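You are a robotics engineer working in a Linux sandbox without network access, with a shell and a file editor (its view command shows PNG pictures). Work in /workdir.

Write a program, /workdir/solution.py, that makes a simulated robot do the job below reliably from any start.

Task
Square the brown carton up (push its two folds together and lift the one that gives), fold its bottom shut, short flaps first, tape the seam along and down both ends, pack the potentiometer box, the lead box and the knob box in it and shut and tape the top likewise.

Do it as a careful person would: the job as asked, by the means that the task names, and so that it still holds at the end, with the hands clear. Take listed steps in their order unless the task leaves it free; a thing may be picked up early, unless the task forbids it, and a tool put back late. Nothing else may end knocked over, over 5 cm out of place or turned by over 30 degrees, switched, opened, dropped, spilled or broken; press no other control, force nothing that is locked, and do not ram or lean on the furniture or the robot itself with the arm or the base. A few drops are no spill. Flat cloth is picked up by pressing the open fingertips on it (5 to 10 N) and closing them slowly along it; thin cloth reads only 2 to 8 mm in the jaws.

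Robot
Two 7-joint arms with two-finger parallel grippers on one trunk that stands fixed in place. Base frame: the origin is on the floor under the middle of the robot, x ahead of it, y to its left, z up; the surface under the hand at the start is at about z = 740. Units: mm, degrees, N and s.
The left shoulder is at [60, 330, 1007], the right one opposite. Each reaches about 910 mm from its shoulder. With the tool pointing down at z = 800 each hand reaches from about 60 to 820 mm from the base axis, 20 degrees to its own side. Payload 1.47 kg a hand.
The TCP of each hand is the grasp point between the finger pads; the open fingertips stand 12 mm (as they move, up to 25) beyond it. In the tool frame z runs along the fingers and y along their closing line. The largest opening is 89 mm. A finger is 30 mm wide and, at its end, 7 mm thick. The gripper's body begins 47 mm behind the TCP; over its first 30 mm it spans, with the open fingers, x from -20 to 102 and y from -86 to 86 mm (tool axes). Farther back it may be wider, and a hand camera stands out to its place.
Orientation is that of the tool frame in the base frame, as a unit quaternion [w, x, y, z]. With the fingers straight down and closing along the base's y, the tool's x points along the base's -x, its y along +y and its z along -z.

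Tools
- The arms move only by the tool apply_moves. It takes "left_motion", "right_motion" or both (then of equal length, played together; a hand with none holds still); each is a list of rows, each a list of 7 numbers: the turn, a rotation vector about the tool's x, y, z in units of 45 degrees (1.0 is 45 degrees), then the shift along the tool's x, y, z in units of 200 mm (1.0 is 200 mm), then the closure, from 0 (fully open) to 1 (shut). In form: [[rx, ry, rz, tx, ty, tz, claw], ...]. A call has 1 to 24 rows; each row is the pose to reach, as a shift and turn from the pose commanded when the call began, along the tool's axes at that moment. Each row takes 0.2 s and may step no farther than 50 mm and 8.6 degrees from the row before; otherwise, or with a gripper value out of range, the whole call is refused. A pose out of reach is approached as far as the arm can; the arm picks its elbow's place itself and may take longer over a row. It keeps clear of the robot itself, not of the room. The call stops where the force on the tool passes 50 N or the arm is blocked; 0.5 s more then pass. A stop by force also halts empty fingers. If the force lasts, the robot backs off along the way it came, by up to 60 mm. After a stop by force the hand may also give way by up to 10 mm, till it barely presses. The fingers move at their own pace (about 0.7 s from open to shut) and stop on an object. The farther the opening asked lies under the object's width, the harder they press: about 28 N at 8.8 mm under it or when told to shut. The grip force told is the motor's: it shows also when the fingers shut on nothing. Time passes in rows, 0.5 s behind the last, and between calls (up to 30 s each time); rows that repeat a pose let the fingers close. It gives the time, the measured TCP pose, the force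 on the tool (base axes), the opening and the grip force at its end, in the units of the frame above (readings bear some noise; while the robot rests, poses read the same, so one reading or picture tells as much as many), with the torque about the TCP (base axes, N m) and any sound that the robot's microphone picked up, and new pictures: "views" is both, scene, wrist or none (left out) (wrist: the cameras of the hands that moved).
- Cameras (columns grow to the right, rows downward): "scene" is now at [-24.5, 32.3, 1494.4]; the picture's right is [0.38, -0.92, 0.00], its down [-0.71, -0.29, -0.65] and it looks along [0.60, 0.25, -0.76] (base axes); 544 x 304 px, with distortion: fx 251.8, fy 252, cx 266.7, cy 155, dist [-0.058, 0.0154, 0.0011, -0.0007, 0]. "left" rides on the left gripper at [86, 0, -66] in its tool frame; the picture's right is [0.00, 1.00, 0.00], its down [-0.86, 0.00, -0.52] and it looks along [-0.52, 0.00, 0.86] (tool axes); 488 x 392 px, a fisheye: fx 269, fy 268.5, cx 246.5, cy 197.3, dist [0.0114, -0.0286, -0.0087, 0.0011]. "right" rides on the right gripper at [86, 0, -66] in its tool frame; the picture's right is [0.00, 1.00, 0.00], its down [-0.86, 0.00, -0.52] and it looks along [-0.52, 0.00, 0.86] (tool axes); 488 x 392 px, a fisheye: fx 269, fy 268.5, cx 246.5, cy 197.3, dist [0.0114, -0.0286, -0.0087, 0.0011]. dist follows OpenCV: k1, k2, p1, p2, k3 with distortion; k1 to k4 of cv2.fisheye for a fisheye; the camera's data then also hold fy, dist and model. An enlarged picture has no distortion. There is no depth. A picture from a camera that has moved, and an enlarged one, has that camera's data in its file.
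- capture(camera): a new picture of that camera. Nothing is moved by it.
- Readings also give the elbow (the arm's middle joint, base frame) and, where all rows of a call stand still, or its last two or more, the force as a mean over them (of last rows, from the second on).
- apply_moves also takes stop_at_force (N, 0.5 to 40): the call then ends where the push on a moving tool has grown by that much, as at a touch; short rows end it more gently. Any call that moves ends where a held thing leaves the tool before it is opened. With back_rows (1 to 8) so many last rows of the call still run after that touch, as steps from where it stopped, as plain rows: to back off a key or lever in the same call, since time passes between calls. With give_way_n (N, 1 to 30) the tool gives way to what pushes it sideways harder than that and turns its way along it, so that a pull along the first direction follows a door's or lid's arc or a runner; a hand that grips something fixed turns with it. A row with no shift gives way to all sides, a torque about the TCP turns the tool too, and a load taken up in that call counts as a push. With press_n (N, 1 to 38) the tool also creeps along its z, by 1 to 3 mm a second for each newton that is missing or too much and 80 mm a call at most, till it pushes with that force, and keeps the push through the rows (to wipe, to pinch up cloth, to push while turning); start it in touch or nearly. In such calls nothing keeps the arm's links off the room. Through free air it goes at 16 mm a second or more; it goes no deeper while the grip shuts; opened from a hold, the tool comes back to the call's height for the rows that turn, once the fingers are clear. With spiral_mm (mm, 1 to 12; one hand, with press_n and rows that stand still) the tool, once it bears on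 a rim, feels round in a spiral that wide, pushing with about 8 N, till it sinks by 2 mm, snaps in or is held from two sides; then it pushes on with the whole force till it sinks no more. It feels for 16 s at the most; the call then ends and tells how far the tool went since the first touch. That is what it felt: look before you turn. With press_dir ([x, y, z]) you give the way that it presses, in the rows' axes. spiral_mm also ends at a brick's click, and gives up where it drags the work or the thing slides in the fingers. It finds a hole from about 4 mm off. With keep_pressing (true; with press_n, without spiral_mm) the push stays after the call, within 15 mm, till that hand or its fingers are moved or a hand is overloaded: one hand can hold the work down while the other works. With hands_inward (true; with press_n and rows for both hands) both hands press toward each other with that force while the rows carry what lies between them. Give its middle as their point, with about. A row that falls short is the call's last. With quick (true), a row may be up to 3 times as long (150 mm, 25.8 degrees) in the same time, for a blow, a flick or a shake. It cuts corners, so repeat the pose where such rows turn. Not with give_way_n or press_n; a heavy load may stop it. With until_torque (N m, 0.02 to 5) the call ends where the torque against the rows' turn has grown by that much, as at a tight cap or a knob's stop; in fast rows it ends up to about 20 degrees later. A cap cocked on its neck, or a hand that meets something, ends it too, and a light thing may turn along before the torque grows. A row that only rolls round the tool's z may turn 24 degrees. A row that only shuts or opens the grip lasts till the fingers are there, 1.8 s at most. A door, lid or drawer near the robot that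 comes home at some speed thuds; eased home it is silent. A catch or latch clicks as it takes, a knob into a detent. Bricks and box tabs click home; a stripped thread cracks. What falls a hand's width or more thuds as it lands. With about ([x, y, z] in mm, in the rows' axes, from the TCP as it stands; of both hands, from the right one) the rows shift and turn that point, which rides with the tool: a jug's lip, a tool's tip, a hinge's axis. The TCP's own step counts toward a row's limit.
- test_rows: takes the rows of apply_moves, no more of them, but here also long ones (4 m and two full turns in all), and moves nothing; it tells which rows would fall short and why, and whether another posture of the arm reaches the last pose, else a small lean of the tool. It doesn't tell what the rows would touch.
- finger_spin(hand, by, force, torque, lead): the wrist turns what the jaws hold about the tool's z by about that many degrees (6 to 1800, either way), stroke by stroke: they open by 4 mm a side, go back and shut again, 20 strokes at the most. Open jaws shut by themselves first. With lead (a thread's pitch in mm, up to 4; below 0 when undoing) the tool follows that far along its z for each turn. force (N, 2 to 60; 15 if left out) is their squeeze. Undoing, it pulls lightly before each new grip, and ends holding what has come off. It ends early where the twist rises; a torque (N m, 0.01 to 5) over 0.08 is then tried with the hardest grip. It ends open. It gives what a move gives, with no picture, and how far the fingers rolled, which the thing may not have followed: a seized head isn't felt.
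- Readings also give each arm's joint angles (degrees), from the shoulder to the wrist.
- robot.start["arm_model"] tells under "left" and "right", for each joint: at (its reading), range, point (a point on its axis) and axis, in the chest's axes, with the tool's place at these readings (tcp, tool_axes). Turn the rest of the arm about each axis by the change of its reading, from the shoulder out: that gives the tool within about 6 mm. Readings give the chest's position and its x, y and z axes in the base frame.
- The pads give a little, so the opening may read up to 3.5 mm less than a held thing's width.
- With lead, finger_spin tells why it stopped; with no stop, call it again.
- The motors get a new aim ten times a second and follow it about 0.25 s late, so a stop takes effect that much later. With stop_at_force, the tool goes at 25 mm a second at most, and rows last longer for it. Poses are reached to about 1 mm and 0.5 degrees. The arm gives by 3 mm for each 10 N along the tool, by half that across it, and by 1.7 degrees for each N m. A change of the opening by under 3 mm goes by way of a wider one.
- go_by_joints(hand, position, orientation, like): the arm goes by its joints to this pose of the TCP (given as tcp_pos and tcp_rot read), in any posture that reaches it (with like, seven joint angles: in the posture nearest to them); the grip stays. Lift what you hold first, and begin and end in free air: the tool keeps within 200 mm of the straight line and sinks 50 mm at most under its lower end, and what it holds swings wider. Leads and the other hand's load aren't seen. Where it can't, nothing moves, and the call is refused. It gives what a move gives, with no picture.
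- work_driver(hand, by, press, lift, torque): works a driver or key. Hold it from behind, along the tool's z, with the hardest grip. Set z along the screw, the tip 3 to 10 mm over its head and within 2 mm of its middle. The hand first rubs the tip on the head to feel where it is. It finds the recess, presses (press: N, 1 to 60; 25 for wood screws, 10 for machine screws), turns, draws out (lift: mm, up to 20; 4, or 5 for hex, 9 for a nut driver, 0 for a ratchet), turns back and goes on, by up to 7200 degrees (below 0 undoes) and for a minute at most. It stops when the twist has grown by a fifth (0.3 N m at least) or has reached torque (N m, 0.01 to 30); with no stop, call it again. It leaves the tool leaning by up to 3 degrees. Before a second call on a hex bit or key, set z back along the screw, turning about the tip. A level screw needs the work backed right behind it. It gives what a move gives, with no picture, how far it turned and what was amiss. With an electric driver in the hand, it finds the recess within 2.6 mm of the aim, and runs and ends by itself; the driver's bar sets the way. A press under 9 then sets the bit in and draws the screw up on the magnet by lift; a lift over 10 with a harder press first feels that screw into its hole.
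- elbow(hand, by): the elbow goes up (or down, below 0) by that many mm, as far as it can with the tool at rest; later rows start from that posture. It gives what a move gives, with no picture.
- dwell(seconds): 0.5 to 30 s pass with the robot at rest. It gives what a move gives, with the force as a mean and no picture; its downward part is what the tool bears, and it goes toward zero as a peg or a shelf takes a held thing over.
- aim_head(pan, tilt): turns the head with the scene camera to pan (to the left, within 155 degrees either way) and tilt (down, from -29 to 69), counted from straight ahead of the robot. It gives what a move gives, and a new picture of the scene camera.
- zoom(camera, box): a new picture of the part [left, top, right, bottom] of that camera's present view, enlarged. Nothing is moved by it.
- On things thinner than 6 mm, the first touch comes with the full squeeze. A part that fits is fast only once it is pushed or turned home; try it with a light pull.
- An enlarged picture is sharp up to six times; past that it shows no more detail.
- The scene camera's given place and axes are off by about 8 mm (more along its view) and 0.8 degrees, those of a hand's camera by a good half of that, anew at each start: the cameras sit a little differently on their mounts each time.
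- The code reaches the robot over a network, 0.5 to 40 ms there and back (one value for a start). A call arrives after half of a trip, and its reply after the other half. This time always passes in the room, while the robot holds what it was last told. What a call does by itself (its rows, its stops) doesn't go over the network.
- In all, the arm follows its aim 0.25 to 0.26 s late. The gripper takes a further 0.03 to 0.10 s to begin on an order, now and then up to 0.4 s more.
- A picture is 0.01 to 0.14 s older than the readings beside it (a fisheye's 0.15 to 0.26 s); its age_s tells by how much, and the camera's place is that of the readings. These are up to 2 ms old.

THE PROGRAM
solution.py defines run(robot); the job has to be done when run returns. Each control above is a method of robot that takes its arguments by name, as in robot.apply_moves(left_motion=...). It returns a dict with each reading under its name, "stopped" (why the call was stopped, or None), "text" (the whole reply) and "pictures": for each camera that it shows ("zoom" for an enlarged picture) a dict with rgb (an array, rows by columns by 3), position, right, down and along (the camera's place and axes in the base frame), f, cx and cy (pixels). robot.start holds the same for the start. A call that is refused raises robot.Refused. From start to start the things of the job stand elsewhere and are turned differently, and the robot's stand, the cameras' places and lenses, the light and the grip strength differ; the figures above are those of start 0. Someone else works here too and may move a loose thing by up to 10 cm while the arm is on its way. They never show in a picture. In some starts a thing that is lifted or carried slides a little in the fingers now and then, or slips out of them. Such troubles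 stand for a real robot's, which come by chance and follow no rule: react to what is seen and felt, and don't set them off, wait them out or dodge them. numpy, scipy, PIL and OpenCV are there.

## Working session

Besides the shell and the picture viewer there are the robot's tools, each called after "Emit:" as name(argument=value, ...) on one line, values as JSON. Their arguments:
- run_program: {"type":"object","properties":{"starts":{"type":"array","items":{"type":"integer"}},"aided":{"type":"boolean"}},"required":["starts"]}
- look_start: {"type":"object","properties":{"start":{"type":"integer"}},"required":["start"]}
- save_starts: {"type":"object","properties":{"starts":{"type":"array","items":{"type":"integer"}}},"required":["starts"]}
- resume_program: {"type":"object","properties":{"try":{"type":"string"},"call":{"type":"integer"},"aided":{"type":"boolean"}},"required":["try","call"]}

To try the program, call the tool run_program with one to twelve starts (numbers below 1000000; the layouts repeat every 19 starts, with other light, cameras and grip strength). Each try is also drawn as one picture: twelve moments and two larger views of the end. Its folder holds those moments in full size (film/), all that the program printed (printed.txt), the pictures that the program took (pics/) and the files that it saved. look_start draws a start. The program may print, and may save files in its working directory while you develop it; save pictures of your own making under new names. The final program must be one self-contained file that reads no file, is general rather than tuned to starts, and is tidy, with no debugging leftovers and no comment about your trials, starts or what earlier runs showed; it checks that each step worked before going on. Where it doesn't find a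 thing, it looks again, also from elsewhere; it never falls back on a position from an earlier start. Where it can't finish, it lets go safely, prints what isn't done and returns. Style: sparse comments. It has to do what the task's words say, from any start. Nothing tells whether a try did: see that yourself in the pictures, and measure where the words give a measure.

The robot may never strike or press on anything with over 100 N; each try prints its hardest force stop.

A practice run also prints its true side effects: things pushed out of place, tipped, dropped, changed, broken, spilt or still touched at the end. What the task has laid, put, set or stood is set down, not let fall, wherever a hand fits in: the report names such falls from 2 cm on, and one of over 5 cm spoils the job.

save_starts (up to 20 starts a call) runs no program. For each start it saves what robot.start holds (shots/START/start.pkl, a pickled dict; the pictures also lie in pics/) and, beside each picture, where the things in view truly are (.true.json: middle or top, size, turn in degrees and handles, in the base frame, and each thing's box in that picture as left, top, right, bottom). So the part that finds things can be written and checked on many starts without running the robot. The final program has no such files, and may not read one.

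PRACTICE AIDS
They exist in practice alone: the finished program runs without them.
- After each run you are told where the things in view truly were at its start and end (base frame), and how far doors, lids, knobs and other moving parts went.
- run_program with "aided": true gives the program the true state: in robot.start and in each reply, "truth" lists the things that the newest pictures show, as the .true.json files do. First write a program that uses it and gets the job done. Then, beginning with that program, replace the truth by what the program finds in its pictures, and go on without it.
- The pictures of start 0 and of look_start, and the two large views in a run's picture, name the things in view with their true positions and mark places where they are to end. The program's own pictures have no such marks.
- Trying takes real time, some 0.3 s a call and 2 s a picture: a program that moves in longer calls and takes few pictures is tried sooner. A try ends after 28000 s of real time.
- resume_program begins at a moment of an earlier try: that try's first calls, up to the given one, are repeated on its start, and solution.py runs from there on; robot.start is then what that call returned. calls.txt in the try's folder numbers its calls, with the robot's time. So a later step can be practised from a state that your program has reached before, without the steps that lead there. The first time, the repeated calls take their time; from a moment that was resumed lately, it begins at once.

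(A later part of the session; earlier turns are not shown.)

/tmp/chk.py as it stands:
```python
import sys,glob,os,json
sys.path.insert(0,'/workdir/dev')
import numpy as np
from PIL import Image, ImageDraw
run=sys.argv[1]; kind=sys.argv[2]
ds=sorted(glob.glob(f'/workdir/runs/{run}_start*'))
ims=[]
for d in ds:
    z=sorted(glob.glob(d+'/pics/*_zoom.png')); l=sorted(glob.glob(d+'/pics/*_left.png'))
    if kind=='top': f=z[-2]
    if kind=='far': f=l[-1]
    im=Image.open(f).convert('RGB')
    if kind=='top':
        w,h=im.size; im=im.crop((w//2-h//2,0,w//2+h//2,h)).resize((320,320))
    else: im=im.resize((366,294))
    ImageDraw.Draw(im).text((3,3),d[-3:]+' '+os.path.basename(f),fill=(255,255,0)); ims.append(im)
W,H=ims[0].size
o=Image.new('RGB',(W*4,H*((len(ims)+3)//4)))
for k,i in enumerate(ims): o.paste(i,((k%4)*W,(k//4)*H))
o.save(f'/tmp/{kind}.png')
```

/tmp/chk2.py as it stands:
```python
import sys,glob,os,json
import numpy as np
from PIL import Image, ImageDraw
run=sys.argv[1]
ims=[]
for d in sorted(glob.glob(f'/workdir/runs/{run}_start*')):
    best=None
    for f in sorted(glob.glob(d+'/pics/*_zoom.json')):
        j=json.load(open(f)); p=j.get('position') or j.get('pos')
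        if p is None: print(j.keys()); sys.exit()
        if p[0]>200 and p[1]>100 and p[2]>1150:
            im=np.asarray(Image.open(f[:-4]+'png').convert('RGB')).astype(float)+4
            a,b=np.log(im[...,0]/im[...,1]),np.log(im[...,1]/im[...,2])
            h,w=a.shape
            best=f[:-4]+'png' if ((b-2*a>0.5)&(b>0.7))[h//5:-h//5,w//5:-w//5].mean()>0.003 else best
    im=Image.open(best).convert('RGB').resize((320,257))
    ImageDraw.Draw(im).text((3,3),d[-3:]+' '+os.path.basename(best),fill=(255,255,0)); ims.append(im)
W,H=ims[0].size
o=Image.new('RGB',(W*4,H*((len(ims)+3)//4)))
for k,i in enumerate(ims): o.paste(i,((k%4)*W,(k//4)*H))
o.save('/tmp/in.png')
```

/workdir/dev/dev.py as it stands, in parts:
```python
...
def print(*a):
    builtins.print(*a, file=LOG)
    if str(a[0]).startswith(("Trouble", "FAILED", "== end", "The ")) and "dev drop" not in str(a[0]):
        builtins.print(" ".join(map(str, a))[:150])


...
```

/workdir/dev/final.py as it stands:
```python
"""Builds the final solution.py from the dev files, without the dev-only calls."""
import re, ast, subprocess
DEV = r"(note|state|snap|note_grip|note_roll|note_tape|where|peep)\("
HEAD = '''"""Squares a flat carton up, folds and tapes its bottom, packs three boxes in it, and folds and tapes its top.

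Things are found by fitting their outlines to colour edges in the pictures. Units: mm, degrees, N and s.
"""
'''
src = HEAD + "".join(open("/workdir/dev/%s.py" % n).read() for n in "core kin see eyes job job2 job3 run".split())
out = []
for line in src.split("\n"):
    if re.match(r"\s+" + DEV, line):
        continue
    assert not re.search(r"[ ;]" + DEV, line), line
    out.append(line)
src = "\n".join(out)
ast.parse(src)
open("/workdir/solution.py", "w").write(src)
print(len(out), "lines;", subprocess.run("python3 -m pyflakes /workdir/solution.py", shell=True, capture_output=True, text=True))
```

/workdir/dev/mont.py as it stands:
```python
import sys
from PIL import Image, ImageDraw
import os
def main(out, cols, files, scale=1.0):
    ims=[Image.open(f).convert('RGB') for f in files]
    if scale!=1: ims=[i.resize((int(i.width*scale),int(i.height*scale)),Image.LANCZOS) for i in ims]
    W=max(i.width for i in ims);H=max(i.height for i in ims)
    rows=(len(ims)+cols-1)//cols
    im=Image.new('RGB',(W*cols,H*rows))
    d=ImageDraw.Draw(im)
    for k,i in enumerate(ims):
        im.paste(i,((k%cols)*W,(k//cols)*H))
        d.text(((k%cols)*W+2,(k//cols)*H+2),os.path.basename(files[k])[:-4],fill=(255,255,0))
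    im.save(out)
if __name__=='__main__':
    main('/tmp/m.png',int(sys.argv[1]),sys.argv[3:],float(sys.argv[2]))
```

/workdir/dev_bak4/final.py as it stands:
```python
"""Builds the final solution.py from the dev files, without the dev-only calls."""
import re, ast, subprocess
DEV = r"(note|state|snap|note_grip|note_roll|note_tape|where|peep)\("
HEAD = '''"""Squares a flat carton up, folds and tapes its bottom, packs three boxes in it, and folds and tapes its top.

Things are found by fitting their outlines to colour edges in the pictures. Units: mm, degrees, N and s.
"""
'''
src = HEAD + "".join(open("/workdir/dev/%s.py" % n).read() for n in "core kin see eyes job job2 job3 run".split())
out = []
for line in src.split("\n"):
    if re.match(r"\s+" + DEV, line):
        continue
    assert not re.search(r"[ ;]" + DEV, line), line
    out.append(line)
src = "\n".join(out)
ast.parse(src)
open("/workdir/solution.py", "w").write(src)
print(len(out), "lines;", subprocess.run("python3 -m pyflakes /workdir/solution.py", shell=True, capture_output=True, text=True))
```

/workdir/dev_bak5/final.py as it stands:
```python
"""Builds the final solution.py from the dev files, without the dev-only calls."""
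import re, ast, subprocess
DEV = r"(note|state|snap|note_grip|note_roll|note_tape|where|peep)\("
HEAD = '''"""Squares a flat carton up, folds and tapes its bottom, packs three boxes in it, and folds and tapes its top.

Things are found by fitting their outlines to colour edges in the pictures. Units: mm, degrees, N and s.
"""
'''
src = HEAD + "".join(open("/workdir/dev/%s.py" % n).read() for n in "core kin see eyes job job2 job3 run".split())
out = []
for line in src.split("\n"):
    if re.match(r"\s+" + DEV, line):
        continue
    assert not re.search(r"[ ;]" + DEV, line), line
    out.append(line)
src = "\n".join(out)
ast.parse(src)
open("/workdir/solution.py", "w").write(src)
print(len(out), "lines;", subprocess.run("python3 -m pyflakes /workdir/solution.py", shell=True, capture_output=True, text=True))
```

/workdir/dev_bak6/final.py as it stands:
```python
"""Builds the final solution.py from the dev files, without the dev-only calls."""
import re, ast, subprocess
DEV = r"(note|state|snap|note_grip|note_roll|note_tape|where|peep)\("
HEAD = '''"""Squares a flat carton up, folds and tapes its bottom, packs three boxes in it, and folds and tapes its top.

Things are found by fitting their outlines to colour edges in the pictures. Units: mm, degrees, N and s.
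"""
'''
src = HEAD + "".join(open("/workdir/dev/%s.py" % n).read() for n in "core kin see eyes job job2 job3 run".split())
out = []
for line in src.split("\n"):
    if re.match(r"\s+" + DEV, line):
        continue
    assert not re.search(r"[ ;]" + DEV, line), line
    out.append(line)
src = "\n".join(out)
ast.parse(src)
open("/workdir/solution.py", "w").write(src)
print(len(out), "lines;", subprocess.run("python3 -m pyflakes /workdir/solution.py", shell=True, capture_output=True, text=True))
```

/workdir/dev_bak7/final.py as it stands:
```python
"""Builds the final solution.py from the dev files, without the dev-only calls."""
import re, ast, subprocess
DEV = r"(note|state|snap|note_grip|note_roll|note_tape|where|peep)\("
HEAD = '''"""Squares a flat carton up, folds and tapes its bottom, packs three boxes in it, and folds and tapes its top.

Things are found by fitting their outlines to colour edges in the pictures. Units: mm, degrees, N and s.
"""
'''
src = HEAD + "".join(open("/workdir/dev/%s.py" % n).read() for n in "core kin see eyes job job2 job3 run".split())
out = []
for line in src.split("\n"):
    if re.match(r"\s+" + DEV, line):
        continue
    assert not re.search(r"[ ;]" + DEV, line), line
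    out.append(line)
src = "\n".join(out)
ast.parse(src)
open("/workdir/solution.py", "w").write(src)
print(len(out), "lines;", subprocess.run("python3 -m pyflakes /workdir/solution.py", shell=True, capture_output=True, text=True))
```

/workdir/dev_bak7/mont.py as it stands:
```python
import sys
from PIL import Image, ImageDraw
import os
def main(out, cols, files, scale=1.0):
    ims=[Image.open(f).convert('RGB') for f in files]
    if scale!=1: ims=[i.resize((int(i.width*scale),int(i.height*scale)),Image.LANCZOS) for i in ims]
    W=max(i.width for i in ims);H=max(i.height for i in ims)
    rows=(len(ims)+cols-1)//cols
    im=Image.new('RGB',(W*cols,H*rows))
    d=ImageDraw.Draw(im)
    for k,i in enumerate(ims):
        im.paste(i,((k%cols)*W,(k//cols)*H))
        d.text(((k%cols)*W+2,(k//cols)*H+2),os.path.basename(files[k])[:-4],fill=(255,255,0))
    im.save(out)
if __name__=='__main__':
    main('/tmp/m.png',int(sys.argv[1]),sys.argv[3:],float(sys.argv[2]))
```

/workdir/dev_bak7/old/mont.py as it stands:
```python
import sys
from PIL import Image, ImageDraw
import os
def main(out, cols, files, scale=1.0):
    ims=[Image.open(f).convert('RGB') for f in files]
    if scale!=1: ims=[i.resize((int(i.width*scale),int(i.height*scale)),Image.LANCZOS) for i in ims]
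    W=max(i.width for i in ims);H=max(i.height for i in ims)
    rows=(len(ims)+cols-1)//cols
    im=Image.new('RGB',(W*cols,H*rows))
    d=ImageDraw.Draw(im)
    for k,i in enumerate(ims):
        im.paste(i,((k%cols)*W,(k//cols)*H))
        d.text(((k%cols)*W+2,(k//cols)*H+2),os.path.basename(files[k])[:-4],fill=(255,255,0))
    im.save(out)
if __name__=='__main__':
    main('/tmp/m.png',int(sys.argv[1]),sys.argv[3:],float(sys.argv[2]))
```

View /workdir/runs/071_start322/film.png

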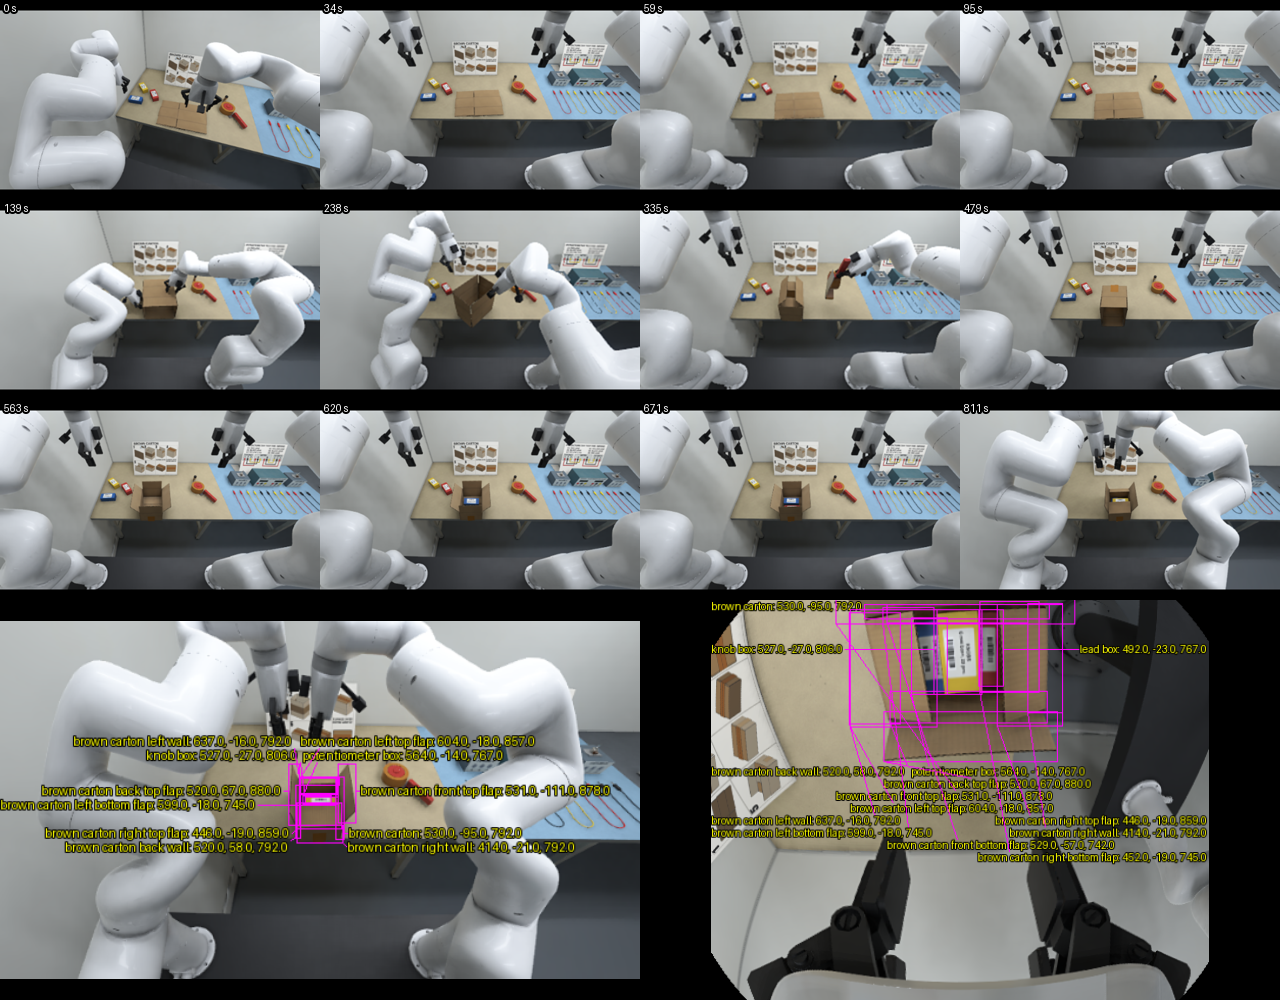

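```bash
cd /workdir && P=runs/071_start322/pics; python3 dev/mont.py 3 0.8 $P/457_zoom.png $P/458_zoom.png $P/462_zoom.png $P/471_zoom.png $P/472_zoom.png $P/476_zoom.png && cat runs/071_start322/printed.txt | cut -c1-220; cat dev/dev.py | head -120; cat dev/mk.sh
```

```text
Trouble: a move was stopped: stopped in row 7 (right hand): the force on the tool changed by as much as was asked; the commanded pose now lies on the row's line, as far along as the tool got
Trouble: a move was stopped: stopped in row 15 (left hand): the force on the tool changed by as much as was asked; the commanded pose now lies on the row's line, as far along as the tool got
Trouble: right hand out of reach, approached as far as the arm can: row 5 (row 5: the arm would meet the other arm; short by 6.0 mm and 1.0 degrees)
Trouble: right hand out of reach, approached as far as the arm can: row 2 (row 2: the arm would meet the other arm; short by 0.0 mm and 4.0 degrees)
Trouble: right hand out of reach, approached as far as the arm can: row 2 (row 2: the arm would meet the other arm; short by 0.0 mm and 4.0 degrees)
Stopped, since a move was stopped: stopped in row 1 (right hand): the arm was blocked (hand on the other arm); the commanded pose is now the measured one. Not done: folding the top shut, taping the top.


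import builtins
LOG = open("log.txt", "w", buffering=1)


def print(*a):
    builtins.print(*a, file=LOG)
    if str(a[0]).startswith(("Trouble", "FAILED", "== end", "The ")) and "dev drop" not in str(a[0]):
        builtins.print(" ".join(map(str, a))[:150])


def note_tape(job, pic, frame, line, contrast):
    print("tape at", line[0], "min %.2f med %.2f share %.2f" % (contrast.min(), np.median(contrast), np.mean(contrast > 0.15)))
    im = pic["rgb"].copy()
    for y in (-42, -8, 8, 42):
        for u, v in project(pic, (line[::4] + y * Y) @ frame[1].T + frame[0]):
            cv2.circle(im, (int(u), int(v)), 0, (0, 255, 0))
    cv2.imwrite("tape_%03d_%d.png" % (job.count[0], line[0][0]), im[..., ::-1])


def note(job, tag, values):
    T = truth(job.arms) if job.arms.now.get("truth") else {}
    s = ""
    if "carton" in tag and "brown carton" in T and "brown carton back wall" in T:
        a, b = (np.array(T[n]["centre"]) for n in ("brown carton", "brown carton back wall"))
        s = " true %s front %s yaw %s" % ((a + b) / 2, a[:2], T["brown carton"]["yaw"])
    if "carton" in tag:
        s += "".join(" %s=%.0f" % ("".join(w[0] for w in n.split()[2:]), t["now"]) for n, t in sorted(T.items()) if "now" in t and (t["now"] or "wall" in n))
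    for n in T:
        if "carton" not in tag and tag in n:
            s = " true %s %s %s" % (T[n]["centre"], T[n].get("yaw"), T[n].get("handles", ""))
    print("%s %s%s [%.2f]" % (tag, np.round(values, 1).tolist(), s, getattr(job.eyes, "share", 0)))


def state(job, tag):
    A = job.arms
    print("  %s t=%.0f" % (tag, A.now["clock"]), *["%s e%s F%s w%.0f" % (h[0], np.round(A.pos(h) - A.cmd[h][0]).astype(int).tolist(), A.force(h).tolist(), A.width(h)) for h in HANDS])


def where(job):
    import traceback
    print("    at", " ".join("%s:%d" % (f.name, f.lineno) for f in traceback.extract_tb(__import__("sys").exc_info()[2])[1:]), "call", job.count[0]); state(job, "trouble")
    if job.carton is not None:
        F = frame_at(job.carton)
        print("    hands in carton's frame", *[np.round(F[1].T @ (job.arms.pos(h) - F[0])) for h in HANDS])
    for c in ("scene", *HANDS):
        cv2.imwrite("trouble_%03d_%s.png" % (job.count[0], c), job.arms.call("capture", camera=c)["pictures"][c]["rgb"][..., ::-1])


def peep(job, c):
    cv2.imwrite("peep_%03d_%s.png" % (job.count[0], c), job.arms.call("capture", camera=c)["pictures"][c]["rgb"][..., ::-1])


def dev_run(robot, stages, saved=None):
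    import pickle, base64, zlib, traceback
    job = Job(robot)
    job.count = count = [0]
    call = job.arms.call
    def counted(name, **kw):
        count[0] += 1
        return call(name, **kw)
    job.arms.call = counted
    match = job.eyes.match
    def matched(pic, hue, model, *a, **kw):
        v, share = match(pic, hue, model, *a, **kw); job.eyes.share = share
        cv2.imwrite("fit_%03d.png" % count[0], overlay(pic, placed(model, v))[..., ::-1])
        return v, share
    job.eyes.match = matched
    if saved:
        d = pickle.loads(zlib.decompress(base64.b64decode(saved)))
        count[0] = d["count"]
        job.__dict__.update(d["job"]); job.eyes.__dict__.update(d["eyes"]); job.arms.__dict__.update(d["arms"])
    def save(name):
        whole = {"scene": {**{k: v for k, v in job.eyes.whole["scene"].items() if k != "tint"}, "rgb": np.zeros_like(job.eyes.whole["scene"]["rgb"])}} if job.eyes.whole else {}
        d = dict(count=count[0], job={k: v for k, v in job.__dict__.items() if k not in ("arms", "eyes", "save", "count", "grip_gun", "grip_box")},
                 eyes=dict(error=job.eyes.error, table=job.eyes.table, whole=whole), arms=dict(cmd=job.arms.cmd, claw=job.arms.claw))
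        open("state_%s.txt" % name, "w").write(base64.b64encode(zlib.compress(pickle.dumps(d))).decode())
        print("== %s: call %d t=%.0f" % (name, count[0], job.arms.now["clock"]))
    job.save = save
    try:
        for stage in stages:
            save("%d_%s" % (stages.index(stage) + 4 * (stage == "seal()" and job.middle < 100), re.sub(r"\W+|attempt|job", "", stage)))
            eval(stage if re.search(r"\(job[,)]", stage) else "job." + stage, globals(), dict(job=job))
        save("end")
    except Exception:
        print('FAILED', [l.strip() for l in traceback.format_exc().split('\n') if ', in ' in l][-4:], traceback.format_exc().strip().split('\n')[-1][:300])
        state(job, "failed"); print(job.arms.joints("left"), job.arms.joints("right"))
        job.arms.call("capture", camera="scene")


def overlay(pic, solids, im=None, col=(0, 255, 0)):
    im = (pic['rgb'] if im is None else im).copy()
    sh = [project(pic, s) for s in solids]; i, j, t, n = outline(sh); c = np.vstack(sh)
    for p in (1 - t) * c[i] + t * c[j]:
        if inside(pic, p, 2): im[int(round(p[1])), int(round(p[0]))] = col
    return im


def truth(A):
    t = A.now.get("truth")
    if isinstance(t, dict):
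        t = t.get("things", t)
    return {x["name"]: x for x in t}


def snap(job):
    if job.arms.now.get("truth") is not None:
        job.arms.call("capture", camera="scene")
        note(job, "    carton", [])


def note_grip(job, pic, solids, values, share, held):
    cv2.imwrite("grip_%04d.png" % job.arms.now["clock"], overlay(pic, solids)[..., ::-1])
    s = ""
    g = truth(job.arms).get("red tape gun") if job.arms.now.get("truth") else None
    if g:
        o, G = framed(job.arms.pose("right"), held)[:2]
        s = "centre err %s handle %s" % (np.round(G.T @ (np.array(g["centre"]) - o) - [0, 0, 29], 1), np.round(G.T @ (np.array(g["handles"][0]) - o), 1))
    print("in hand", np.round(values, 1), "%.2f" % share, s)
#!/bin/bash
# mk.sh 'stage();stage()' [state file]   ('all' = whole job)
cd /workdir
ST="$1"; [ "$ST" = all ] && ST='attempt(job.survey);attempt(job.square);stand_up();shut(168);seal();turn_over();fill();shut(112);seal()'
cat dev/core.py dev/kin.py dev/see.py dev/eyes.py dev/job.py dev/job2.py dev/job3.py dev/run.py dev/dev.py $(ls dev/x.py 2>/dev/null) > solution.py
S=None; [ -n "$2" ] && S="\"$(cat $2)\""
printf '\n\ndef run(robot):\n    dev_run(robot, %s, %s)\n' "$(python3 -c "import sys;print(sys.argv[1].split(';'))" "$ST")" "$S" >> solution.py
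python3 -m py_compile solution.py && python3 -m pyflakes solution.py 2>/dev/null | grep -v "redefinition of unused 'run'" | head
```

View /tmp/m.png

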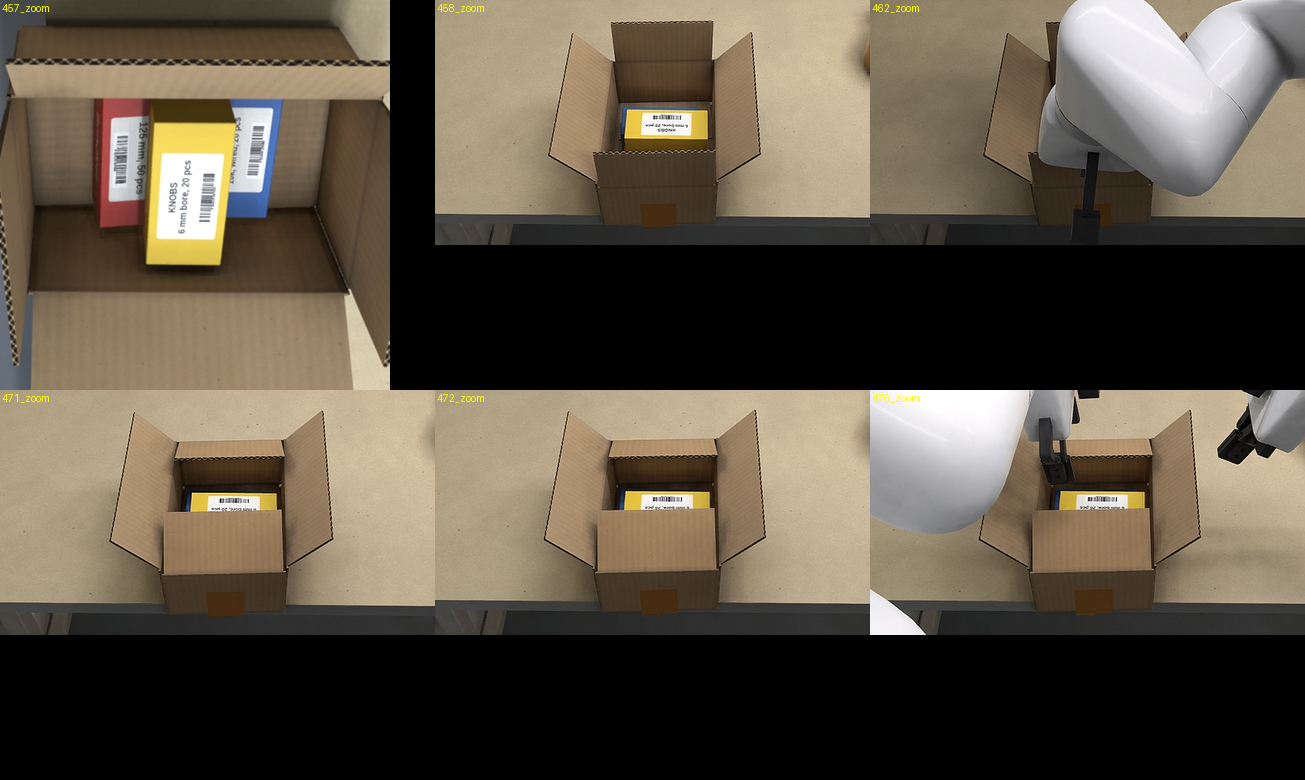

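```bash
cd /workdir && cat > solution.py <<'E'
def run(robot):
    print({k: robot.start[k] for k in ("left_tcp_pos", "left_wrist_force", "right_tcp_pos", "left_width")})
    for c in ("scene", "left", "right"):
        r = robot.capture(camera=c)
        t = r.get("truth")
        t = t.get("things", t) if isinstance(t, dict) else t
        print(c, [(x["name"][6:], x["centre"], x.get("now")) for x in t if "top flap" in x["name"] or x["name"] == "brown carton"])
E
```

```text
(no output)
```

Emit:
resume_program(try="071_start322", call=432, aided=true)

```text
start 322: the program ran to its end; ended at 770 s after 3 calls; force stops 0; side effects: carton left top is still touched; carton right top is still touched; picture: runs/072_start322/film.png
truly, at the start (base frame, mm): brown carton middle [576.0, 62.0, 742.0], turned -87.0 degrees; potentiometer box middle [616.0, 397.0, 760.0], turned 94.0 degrees; brown carton inside top [531.0, 60.0, 818.0], turned -87.0 degrees; lead box middle [715.0, 262.0, 760.0], turned 34.0 degrees; knob box middle [782.0, 390.0, 760.0], turned -137.0 degrees; brown carton back bottom flap middle [494.0, -92.0, 751.0], turned to 0.0 degrees (shut 90.0, open 0.0); brown carton front bottom flap middle [487.0, 57.0, 742.0], turned to 0.0 degrees (shut 90.0, open 0.0); brown carton left bottom flap middle [489.0, 93.0, 748.0], turned to 0.0 degrees (shut 90.0, open 0.0); brown carton back wall middle [583.0, -88.0, 751.0], turned to 178.0 degrees (shut 90.0, open 0.0); brown carton left wall middle [574.0, 97.0, 748.0], turned to 2.0 degrees (shut 90.0, open 0.0); brown carton back top flap middle [672.0, -83.0, 751.0], turned to 0.0 degrees (shut 90.0, open 0.0)
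truly, at the end (base frame, mm): brown carton middle [527.0, -39.0, 792.0], turned 180.0 degrees; potentiometer box middle [558.0, 42.0, 767.0], turned 90.0 degrees; lead box middle [491.0, 36.0, 767.0], turned -90.0 degrees; knob box middle [524.0, 31.0, 806.0], turned 90.0 degrees; brown carton back top flap middle [522.0, 140.0, 872.0], turned to -41.1 degrees (shut 90.0, open 0.0); brown carton back wall middle [522.0, 115.0, 792.0], turned to 92.5 degrees (shut 90.0, open 0.0); brown carton right top flap middle [451.0, 40.0, 839.0], turned to 89.7 degrees (shut 90.0, open 0.0); brown carton left top flap middle [599.0, 36.0, 837.0], turned to 92.7 degrees (shut 90.0, open 0.0); brown carton front top flap middle [527.0, -63.0, 872.0], turned to -39.8 degrees (shut 90.0, open 0.0); brown carton right wall middle [413.0, 39.0, 792.0], turned to 87.5 degrees (shut 90.0, open 0.0); brown carton right bottom flap middle [451.0, 40.0, 745.0], turned to 89.8 degrees (shut 90.0, open 0.0); brown carton left wall middle [637.0, 37.0, 792.0], turned to 87.5 degrees (shut 90.0, open 0.0); brown carton left bottom flap middle [599.0, 36.0, 745.0], turned to 89.8 degrees (shut 90.0, open 0.0); red tape gun middle [701.0, -378.0, 769.0], turned 30.0 degrees
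truly, parts that move: brown carton back bottom flap turns from 90 (shut) to 0 (open) degrees: 0 at the start, 0 to 90.6 on the way, 90 at the end; brown carton front bottom flap turns from 90 (shut) to 0 (open) degrees: 0 at the start, 0 to 90.4 on the way, 90.1 at the end; brown carton left bottom flap turns from 90 (shut) to 0 (open) degrees: 0 at the start, 0 to 159.9 on the way, 89.8 at the end; brown carton back wall turns from 90 (shut) to 0 (open) degrees: 178 at the start, 45 to 178 on the way, 92.5 at the end; brown carton left wall turns from 90 (shut) to 0 (open) degrees: 2 at the start, 2 to 135 on the way, 87.5 at the end; brown carton back top flap turns from 90 (shut) to 0 (open) degrees: 0 at the start, -71.7 to 1.5 on the way, -41.1 at the end; brown carton left top flap turns from 90 (shut) to 0 (open) degrees: 0 at the start, -0.9 to 104.2 on the way, 92.7 at the end; brown carton front top flap turns from 90 (shut) to 0 (open) degrees: 0 at the start, -69.5 to 1.4 on the way, -39.8 at the end
{'left_tcp_pos': [523.2, 73.7, 852.0], 'left_wrist_force': [0.3, 1.4, 3.5], 'right_tcp_pos': [523.1, -136.7, 946.7], 'left_width': 89.5}
scene [('carton', [527.0, -39.0, 792.0], None), ('carton back top flap', [522.0, 140.0, 872.0], -41.1), ('carton right top flap', [451.0, 40.0, 839.0], 89.7), ('carton left top flap', [599.0, 36.0, 837.0], 92.7), ('carton front top flap', [527.0, -63.0, 872.0], -39.8)]
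left [('carton', [527.0, -39.0, 792.0], None), ('carton back top flap', [522.0, 140.0, 872.0], -41.1), ('carton right top flap', [451.0, 40.0, 839.0], 89.7), ('carton left top flap', [599.0, 36.0, 837.0], 92.7), ('carton front top flap', [527.0, -63.0, 872.0], -39.8)]
right [('carton', [527.0, -39.0, 792.0], None), ('carton back top flap', [522.0, 140.0, 872.0], -41.1), ('carton right top flap', [451.0, 40.0, 839.0], 89.7), ('carton left top flap', [599.0, 36.0, 837.0], 92.7), ('carton front top flap', [527.0, -63.0, 872.0], -39.8)]
```

Emit:
resume_program(try="071_start322", call=433, aided=true)

```text
start 322: the program ran to its end; ended at 780 s after 3 calls; force stops 0; side effects: carton left top is still touched; carton right top is still touched; picture: runs/073_start322/film.png
truly, at the start (base frame, mm): brown carton middle [576.0, 62.0, 742.0], turned -87.0 degrees; potentiometer box middle [616.0, 397.0, 760.0], turned 94.0 degrees; brown carton inside top [531.0, 60.0, 818.0], turned -87.0 degrees; lead box middle [715.0, 262.0, 760.0], turned 34.0 degrees; knob box middle [782.0, 390.0, 760.0], turned -137.0 degrees; brown carton back bottom flap middle [494.0, -92.0, 751.0], turned to 0.0 degrees (shut 90.0, open 0.0); brown carton front bottom flap middle [487.0, 57.0, 742.0], turned to 0.0 degrees (shut 90.0, open 0.0); brown carton left bottom flap middle [489.0, 93.0, 748.0], turned to 0.0 degrees (shut 90.0, open 0.0); brown carton back wall middle [583.0, -88.0, 751.0], turned to 178.0 degrees (shut 90.0, open 0.0); brown carton left wall middle [574.0, 97.0, 748.0], turned to 2.0 degrees (shut 90.0, open 0.0); brown carton back top flap middle [672.0, -83.0, 751.0], turned to 0.0 degrees (shut 90.0, open 0.0)
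truly, at the end (base frame, mm): brown carton middle [527.0, -39.0, 792.0], turned 180.0 degrees; potentiometer box middle [558.0, 42.0, 767.0], turned 90.0 degrees; lead box middle [491.0, 36.0, 767.0], turned -90.0 degrees; knob box middle [524.0, 31.0, 806.0], turned 90.0 degrees; brown carton front top flap middle [527.0, -61.0, 874.0], turned to -36.7 degrees (shut 90.0, open 0.0); brown carton back top flap middle [522.0, 140.0, 872.0], turned to -41.1 degrees (shut 90.0, open 0.0); brown carton back wall middle [522.0, 115.0, 792.0], turned to 92.5 degrees (shut 90.0, open 0.0); brown carton right top flap middle [451.0, 40.0, 839.0], turned to 90.7 degrees (shut 90.0, open 0.0); brown carton left top flap middle [599.0, 36.0, 837.0], turned to 92.9 degrees (shut 90.0, open 0.0); brown carton right wall middle [413.0, 39.0, 792.0], turned to 87.5 degrees (shut 90.0, open 0.0); brown carton right bottom flap middle [451.0, 40.0, 745.0], turned to 89.7 degrees (shut 90.0, open 0.0); brown carton left wall middle [637.0, 37.0, 792.0], turned to 87.5 degrees (shut 90.0, open 0.0); brown carton left bottom flap middle [598.0, 36.0, 745.0], turned to 89.7 degrees (shut 90.0, open 0.0); red tape gun middle [701.0, -378.0, 769.0], turned 30.0 degrees
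truly, parts that move: brown carton back bottom flap turns from 90 (shut) to 0 (open) degrees: 0 at the start, 0 to 90 on the way, 90 at the end; brown carton front bottom flap turns from 90 (shut) to 0 (open) degrees: 0 at the start, 0 to 0 on the way, 0 at the end; brown carton left bottom flap turns from 90 (shut) to 0 (open) degrees: 0 at the start, 0 to 89.8 on the way, 89.7 at the end; brown carton back wall turns from 90 (shut) to 0 (open) degrees: 178 at the start, 92.5 to 178 on the way, 92.5 at the end; brown carton left wall turns from 90 (shut) to 0 (open) degrees: 2 at the start, 2 to 87.5 on the way, 87.5 at the end; brown carton back top flap turns from 90 (shut) to 0 (open) degrees: 0 at the start, -41.1 to 0 on the way, -41.1 at the end; brown carton right top flap turns from 90 (shut) to 0 (open) degrees: 89.7 at the start, 89.7 to 90.7 on the way, 90.7 at the end; brown carton left top flap turns from 90 (shut) to 0 (open) degrees: 92.7 at the start, 92.7 to 92.9 on the way, 92.9 at the end
{'left_tcp_pos': [523.0, 73.4, 851.8], 'left_wrist_force': [0.0, 0.9, 3.4], 'right_tcp_pos': [522.6, -4.4, 872.1], 'left_width': 89.1}
scene [('carton', [527.0, -39.0, 792.0], None), ('carton front top flap', [527.0, -61.0, 874.0], -36.7), ('carton back top flap', [522.0, 140.0, 872.0], -41.1), ('carton right top flap', [451.0, 40.0, 839.0], 90.7), ('carton left top flap', [599.0, 36.0, 837.0], 92.9)]
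left [('carton', [527.0, -39.0, 792.0], None), ('carton front top flap', [527.0, -61.0, 874.0], -36.7), ('carton back top flap', [522.0, 140.0, 872.0], -41.1), ('carton right top flap', [451.0, 40.0, 839.0], 90.7), ('carton left top flap', [599.0, 36.0, 837.0], 92.9)]
right [('carton', [527.0, -39.0, 792.0], None), ('carton front top flap', [527.0, -61.0, 874.0], -36.7), ('carton back top flap', [522.0, 140.0, 872.0], -41.1), ('carton right top flap', [451.0, 40.0, 839.0], 90.7), ('carton left top flap', [599.0, 36.0, 837.0], 92.9)]
```

```bash
cd /workdir; cat runs/072_start322/calls.txt | tail -6; ls runs/072_start322/pics | tail -8
```

```text
430 765.6 s apply_moves
431 765.6 s zoom
432 770.0 s apply_moves
433 770.1 s capture
434 770.1 s capture
435 770.2 s capture
484_scene.json
484_scene.png
485_left.json
485_left.png
486_right.json
486_right.png
```

```bash
cd /workdir && cp solution_070.py solution.py && python3 /tmp/chk.py 071 top && python3 /tmp/chk.py 071 far && python3 /tmp/chk2.py 071 && echo ok; grep -n "def long_flap" -A7 dev/*.py | head -20; grep -n "def back_out\|def stand_back\|def withdraw\|def fold_long" dev/*.py
```

```text
ok
dev/job.py:21:def long_flap(angle, splay=None, up=0.0):
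dev/job.py-22-    """Both hands on the long flaps; with splay, clear of flaps that stand out by that angle."""
dev/job.py-23-    off = 0.0 if splay is None else 76 * math.sin(math.radians(splay)) + 18
dev/job.py-24-    up += 0.0 if splay is None else 76 * math.cos(math.radians(splay)) - 86
dev/job.py-25-    return {h: on_flap(77 * s * Y + (51 + up) * Z, s * Y, angle, np.interp(angle, [0, 60, 90], [68, 52, 46]), leaning(s * Y, 27), off)
dev/job.py-26-            for h, s in SIDE.items()}
dev/job.py-27-
dev/job.py-28-
dev/core.py:198:    def back_out(self, *hands):
dev/job.py:113:    def withdraw(self):
dev/job.py:130:    def stand_back(self, *hands):
dev/job2.py:24:    def fold_long(self):
```

View /tmp/top.png

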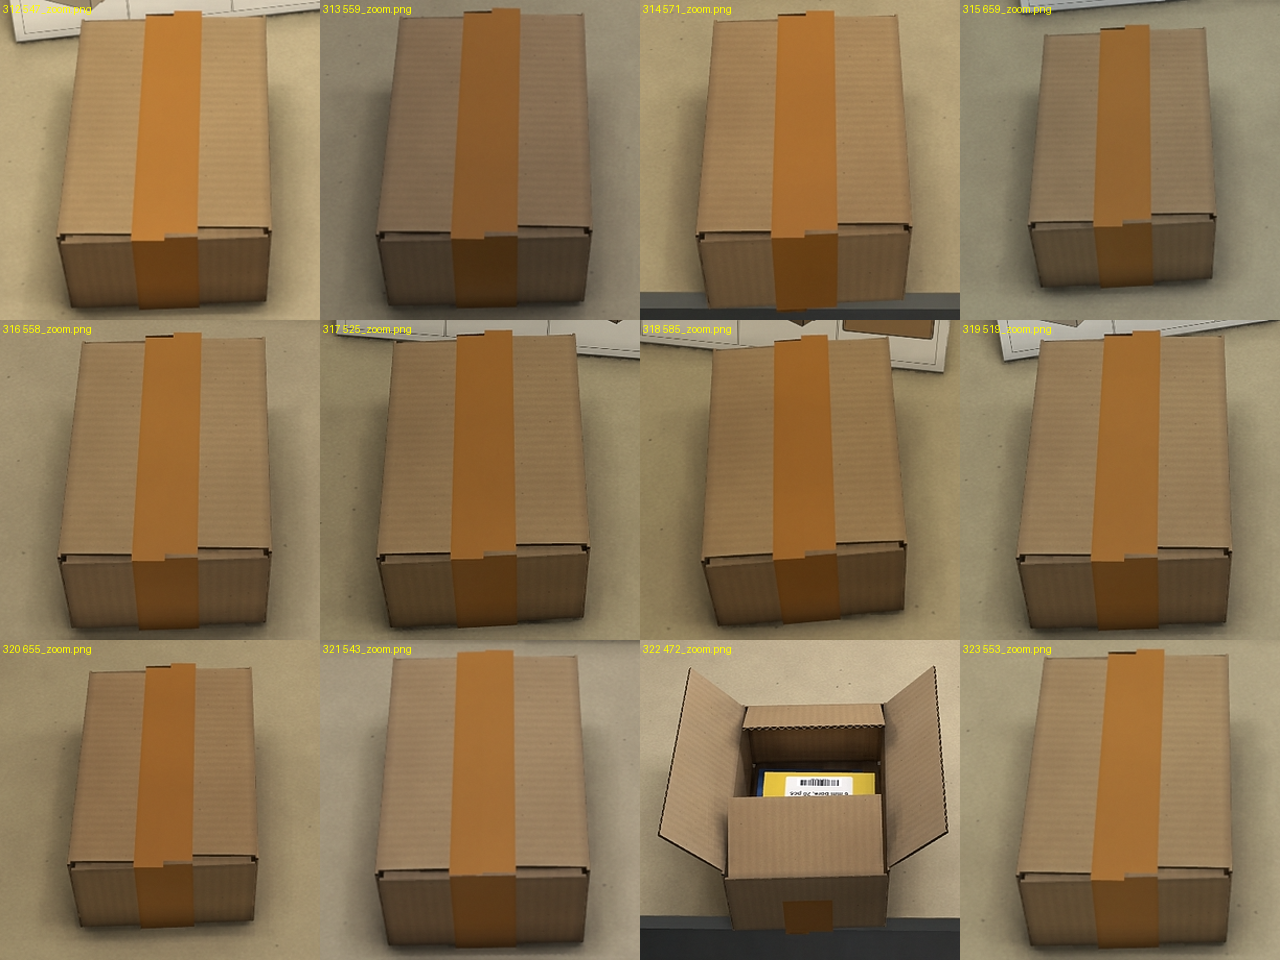

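View /tmp/far.png

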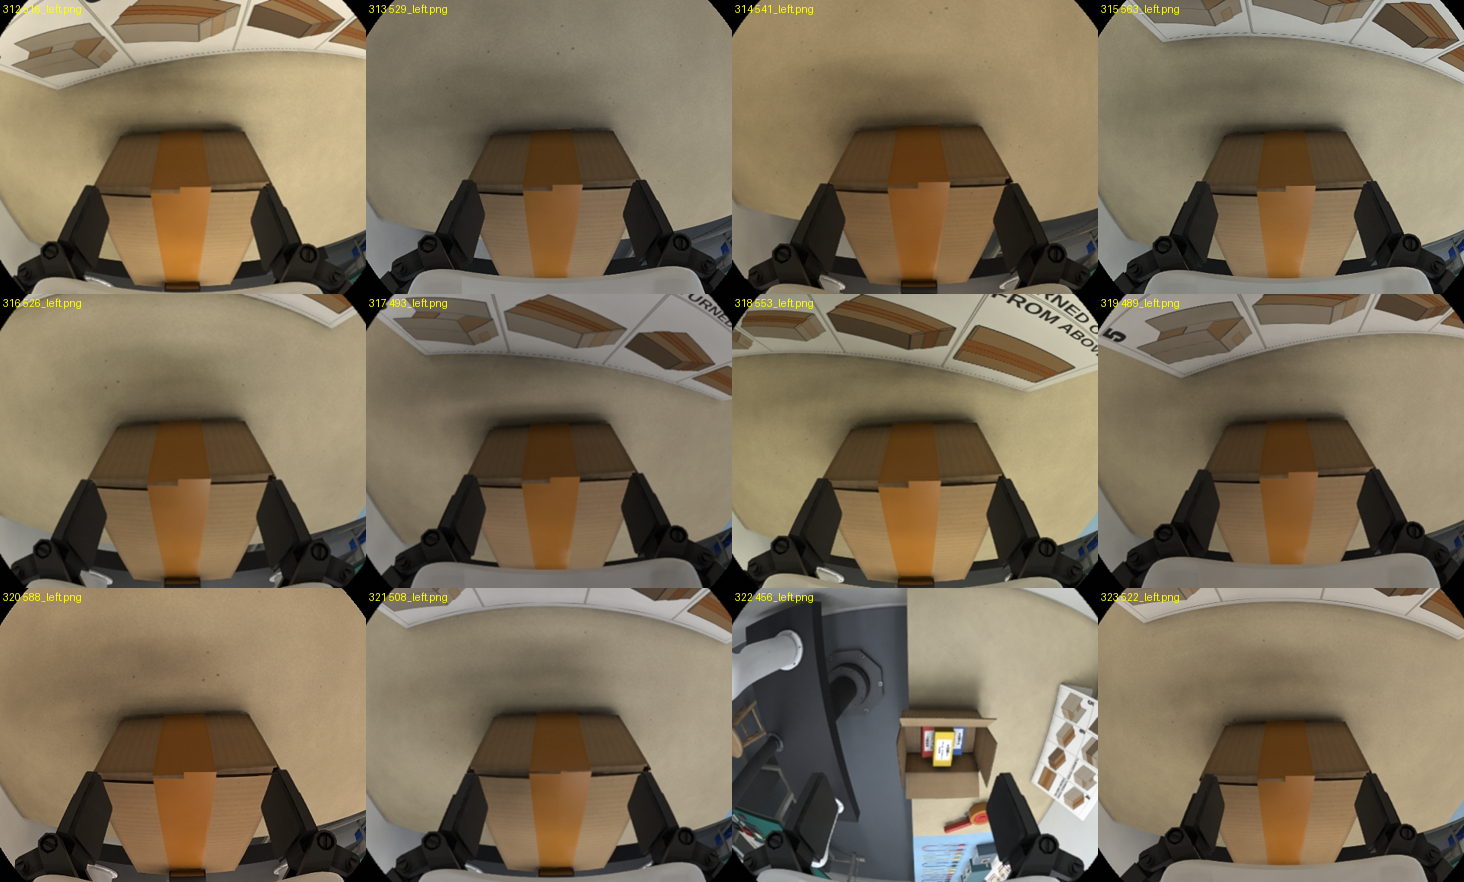

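View /tmp/in.png

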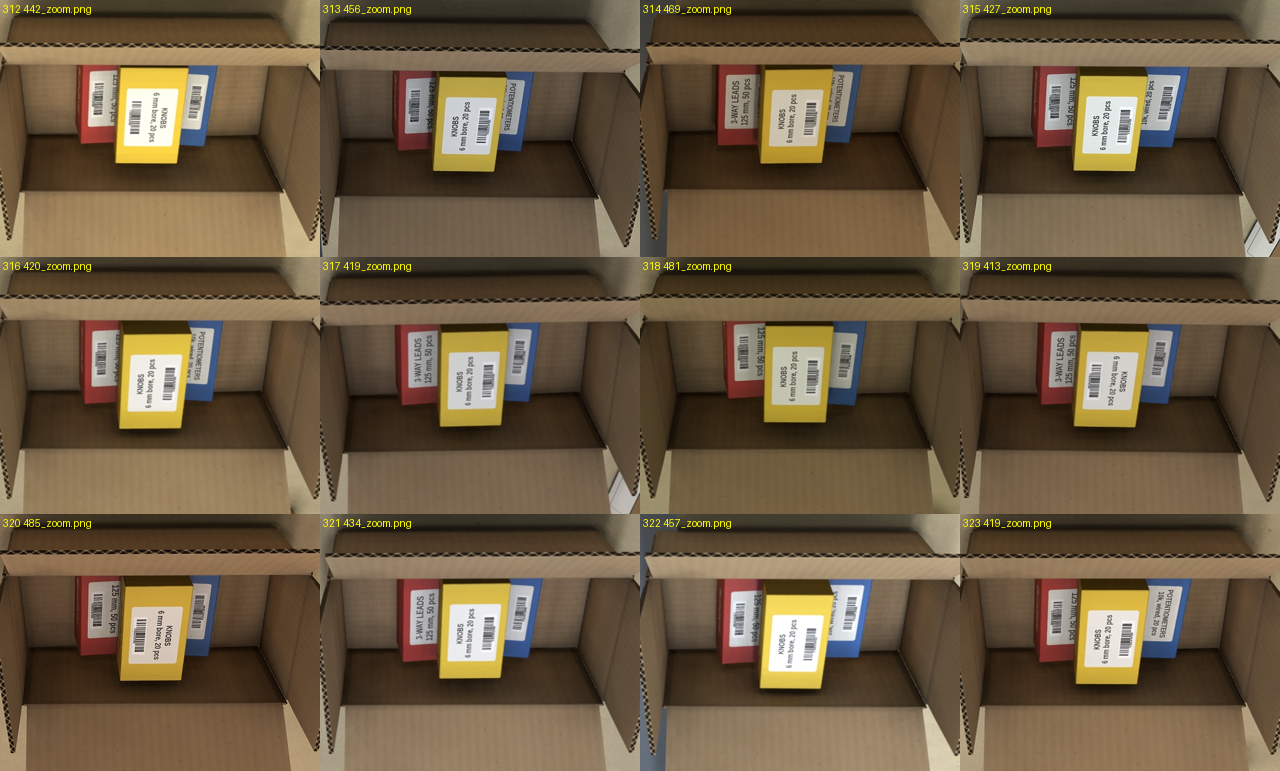

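```bash
cd /workdir && sed -n 113,140p dev/job.py && sed -n 24,55p dev/job2.py && sed -n 198,208p dev/core.py && cat dev/ed.py && grep -n "^def " dev/x.py
```

```text
    def withdraw(self):
        """Takes both hands clear of the work, and sets down what they hold."""
        A = self.arms
        if self.held is not None and A.width("right") < 15:
            self.release_gun()
        try:
            A.back_out(*HANDS)
        except Failed:
            A.shift(40 * Z, *HANDS, mm=5, stop_at_force=15)
        if self.box is not None and 30 < A.width("left") < 56:
            self.put_box()
        if self.held is not None and A.width("right") < 30:
            self.stand_back("left")
            self.put_gun()
        self.box = self.held = self.shown = None
        self.stand_back()

    def stand_back(self, *hands):
        A = self.arms
        hands = [h for h in hands or HANDS if np.linalg.norm(A.pos(h) - READY[h]) > 20]
        if hands:
            A.forget(*hands)
            A.move(**{h: [(A.cmd[h][0] + np.clip(HIGH - A.cmd[h][0][2], 0, 40) * Z,), (*overhead(A.cmd[h]), 0.0)] for h in hands})
        for h in hands[::-1]:
            A.jump_upright(h, READY[h], OUTWARD[h], 135 if h == "left" else 15)

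    def see(self, what, hue, model, guess, spread=(), **kw):
        values = self.eyes.find(hue, model, guess, spread, **kw)
    def fold_long(self):
        """Folds the long flaps, which spring back to about half-way. They jam on the edges of short flaps that
        stand proud, so such flaps are held down, first by a hand and then by the first long flap."""
        A = self.arms
        self.see_standing((1, 1, 15, 15))
        in_turn, self.proud = self.proud, True
        by_hand = in_turn and self.flaps[2:].max() < 25
        start = [long_flap(0, max(-self.flaps[2:].min(), 0), up) for up in (65, 42, 0)]
        arc = both(start[2], *[long_flap(a) for a in np.linspace(0, 98, 14)], long_flap(98))
        paths = both(*start, long_flap(90), long_flap(0, 15, 65))
        hold = [on_tips([0, 36, z], leaning(Y, 6), 89) for z in (190, 140, 85, 43)]
        if by_hand:
            paths["left"] = [*hold, hold[0], *paths["left"]]
        F = self.approach(paths, self.middle)
        if by_hand:
            A.move(frame=F, left=hold[2:], mm=15, stop_at_force=20)
            A.move(frame=F, right=arc["right"], stop_at_force=18)
            state(self, "tucked"); snap(self)
            A.move(frame=F, left=hold[2::-1] + paths["left"][5:7], mm=30)
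            A.move(frame=F, left=arc["left"], stop_at_force=18)
        elif in_turn:
            for h in HANDS[::1 if self.flaps[2] > self.flaps[3] else -1]:
                A.move(frame=F, **{h: arc[h]}, stop_at_force=18)
        else:
            A.move(frame=F, **arc, stop_at_force=16)
        self.flaps[:] = 90, 90, 45, 45
        state(self, "long"); snap(self)
        A.move(frame=F, **both(*[long_flap(a) for a in (80, 70, 60, 50, 40)], long_flap(0, 15, 65)))
        self.stand_back()
        self.see_standing((1, 1, 15, 15))
        if self.flaps[2:].min() < 28:
            raise Failed("the long flaps aren't folded")
    def back_out(self, *hands):
        """Takes the hands back the way they came since they were last in the clear."""
        rows = [{h: row[h] for h in hands if h in row} for row in self.trail[::-1]]
        try:
            for moving, group in itertools.groupby(filter(None, rows), tuple):
                group = list(group)
                self.move(**{h: [row[h] for row in group] for h in moving})
        finally:
            self.forget(*hands)

    def forget(self, *hands):
def sub(path, pairs):
    s=open(path).read()
    for a,b in pairs:
        assert s.count(a)==1,(path,a,s.count(a))
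        s=s.replace(a,b)
    open(path,'w').write(s)
3:def setm(job):
7:def packs(job):
12:def lost(job):
17:def drops(job):
48:def droptest(job, n, seed, lo=17, hi=62):
63:def edge(job, phi, up=3, x=560):
77:def look(job):
81:def pulltest(job):
86:def boxdrops(job, seed=0, lo=0.35, hi=1.0, n=2):
```

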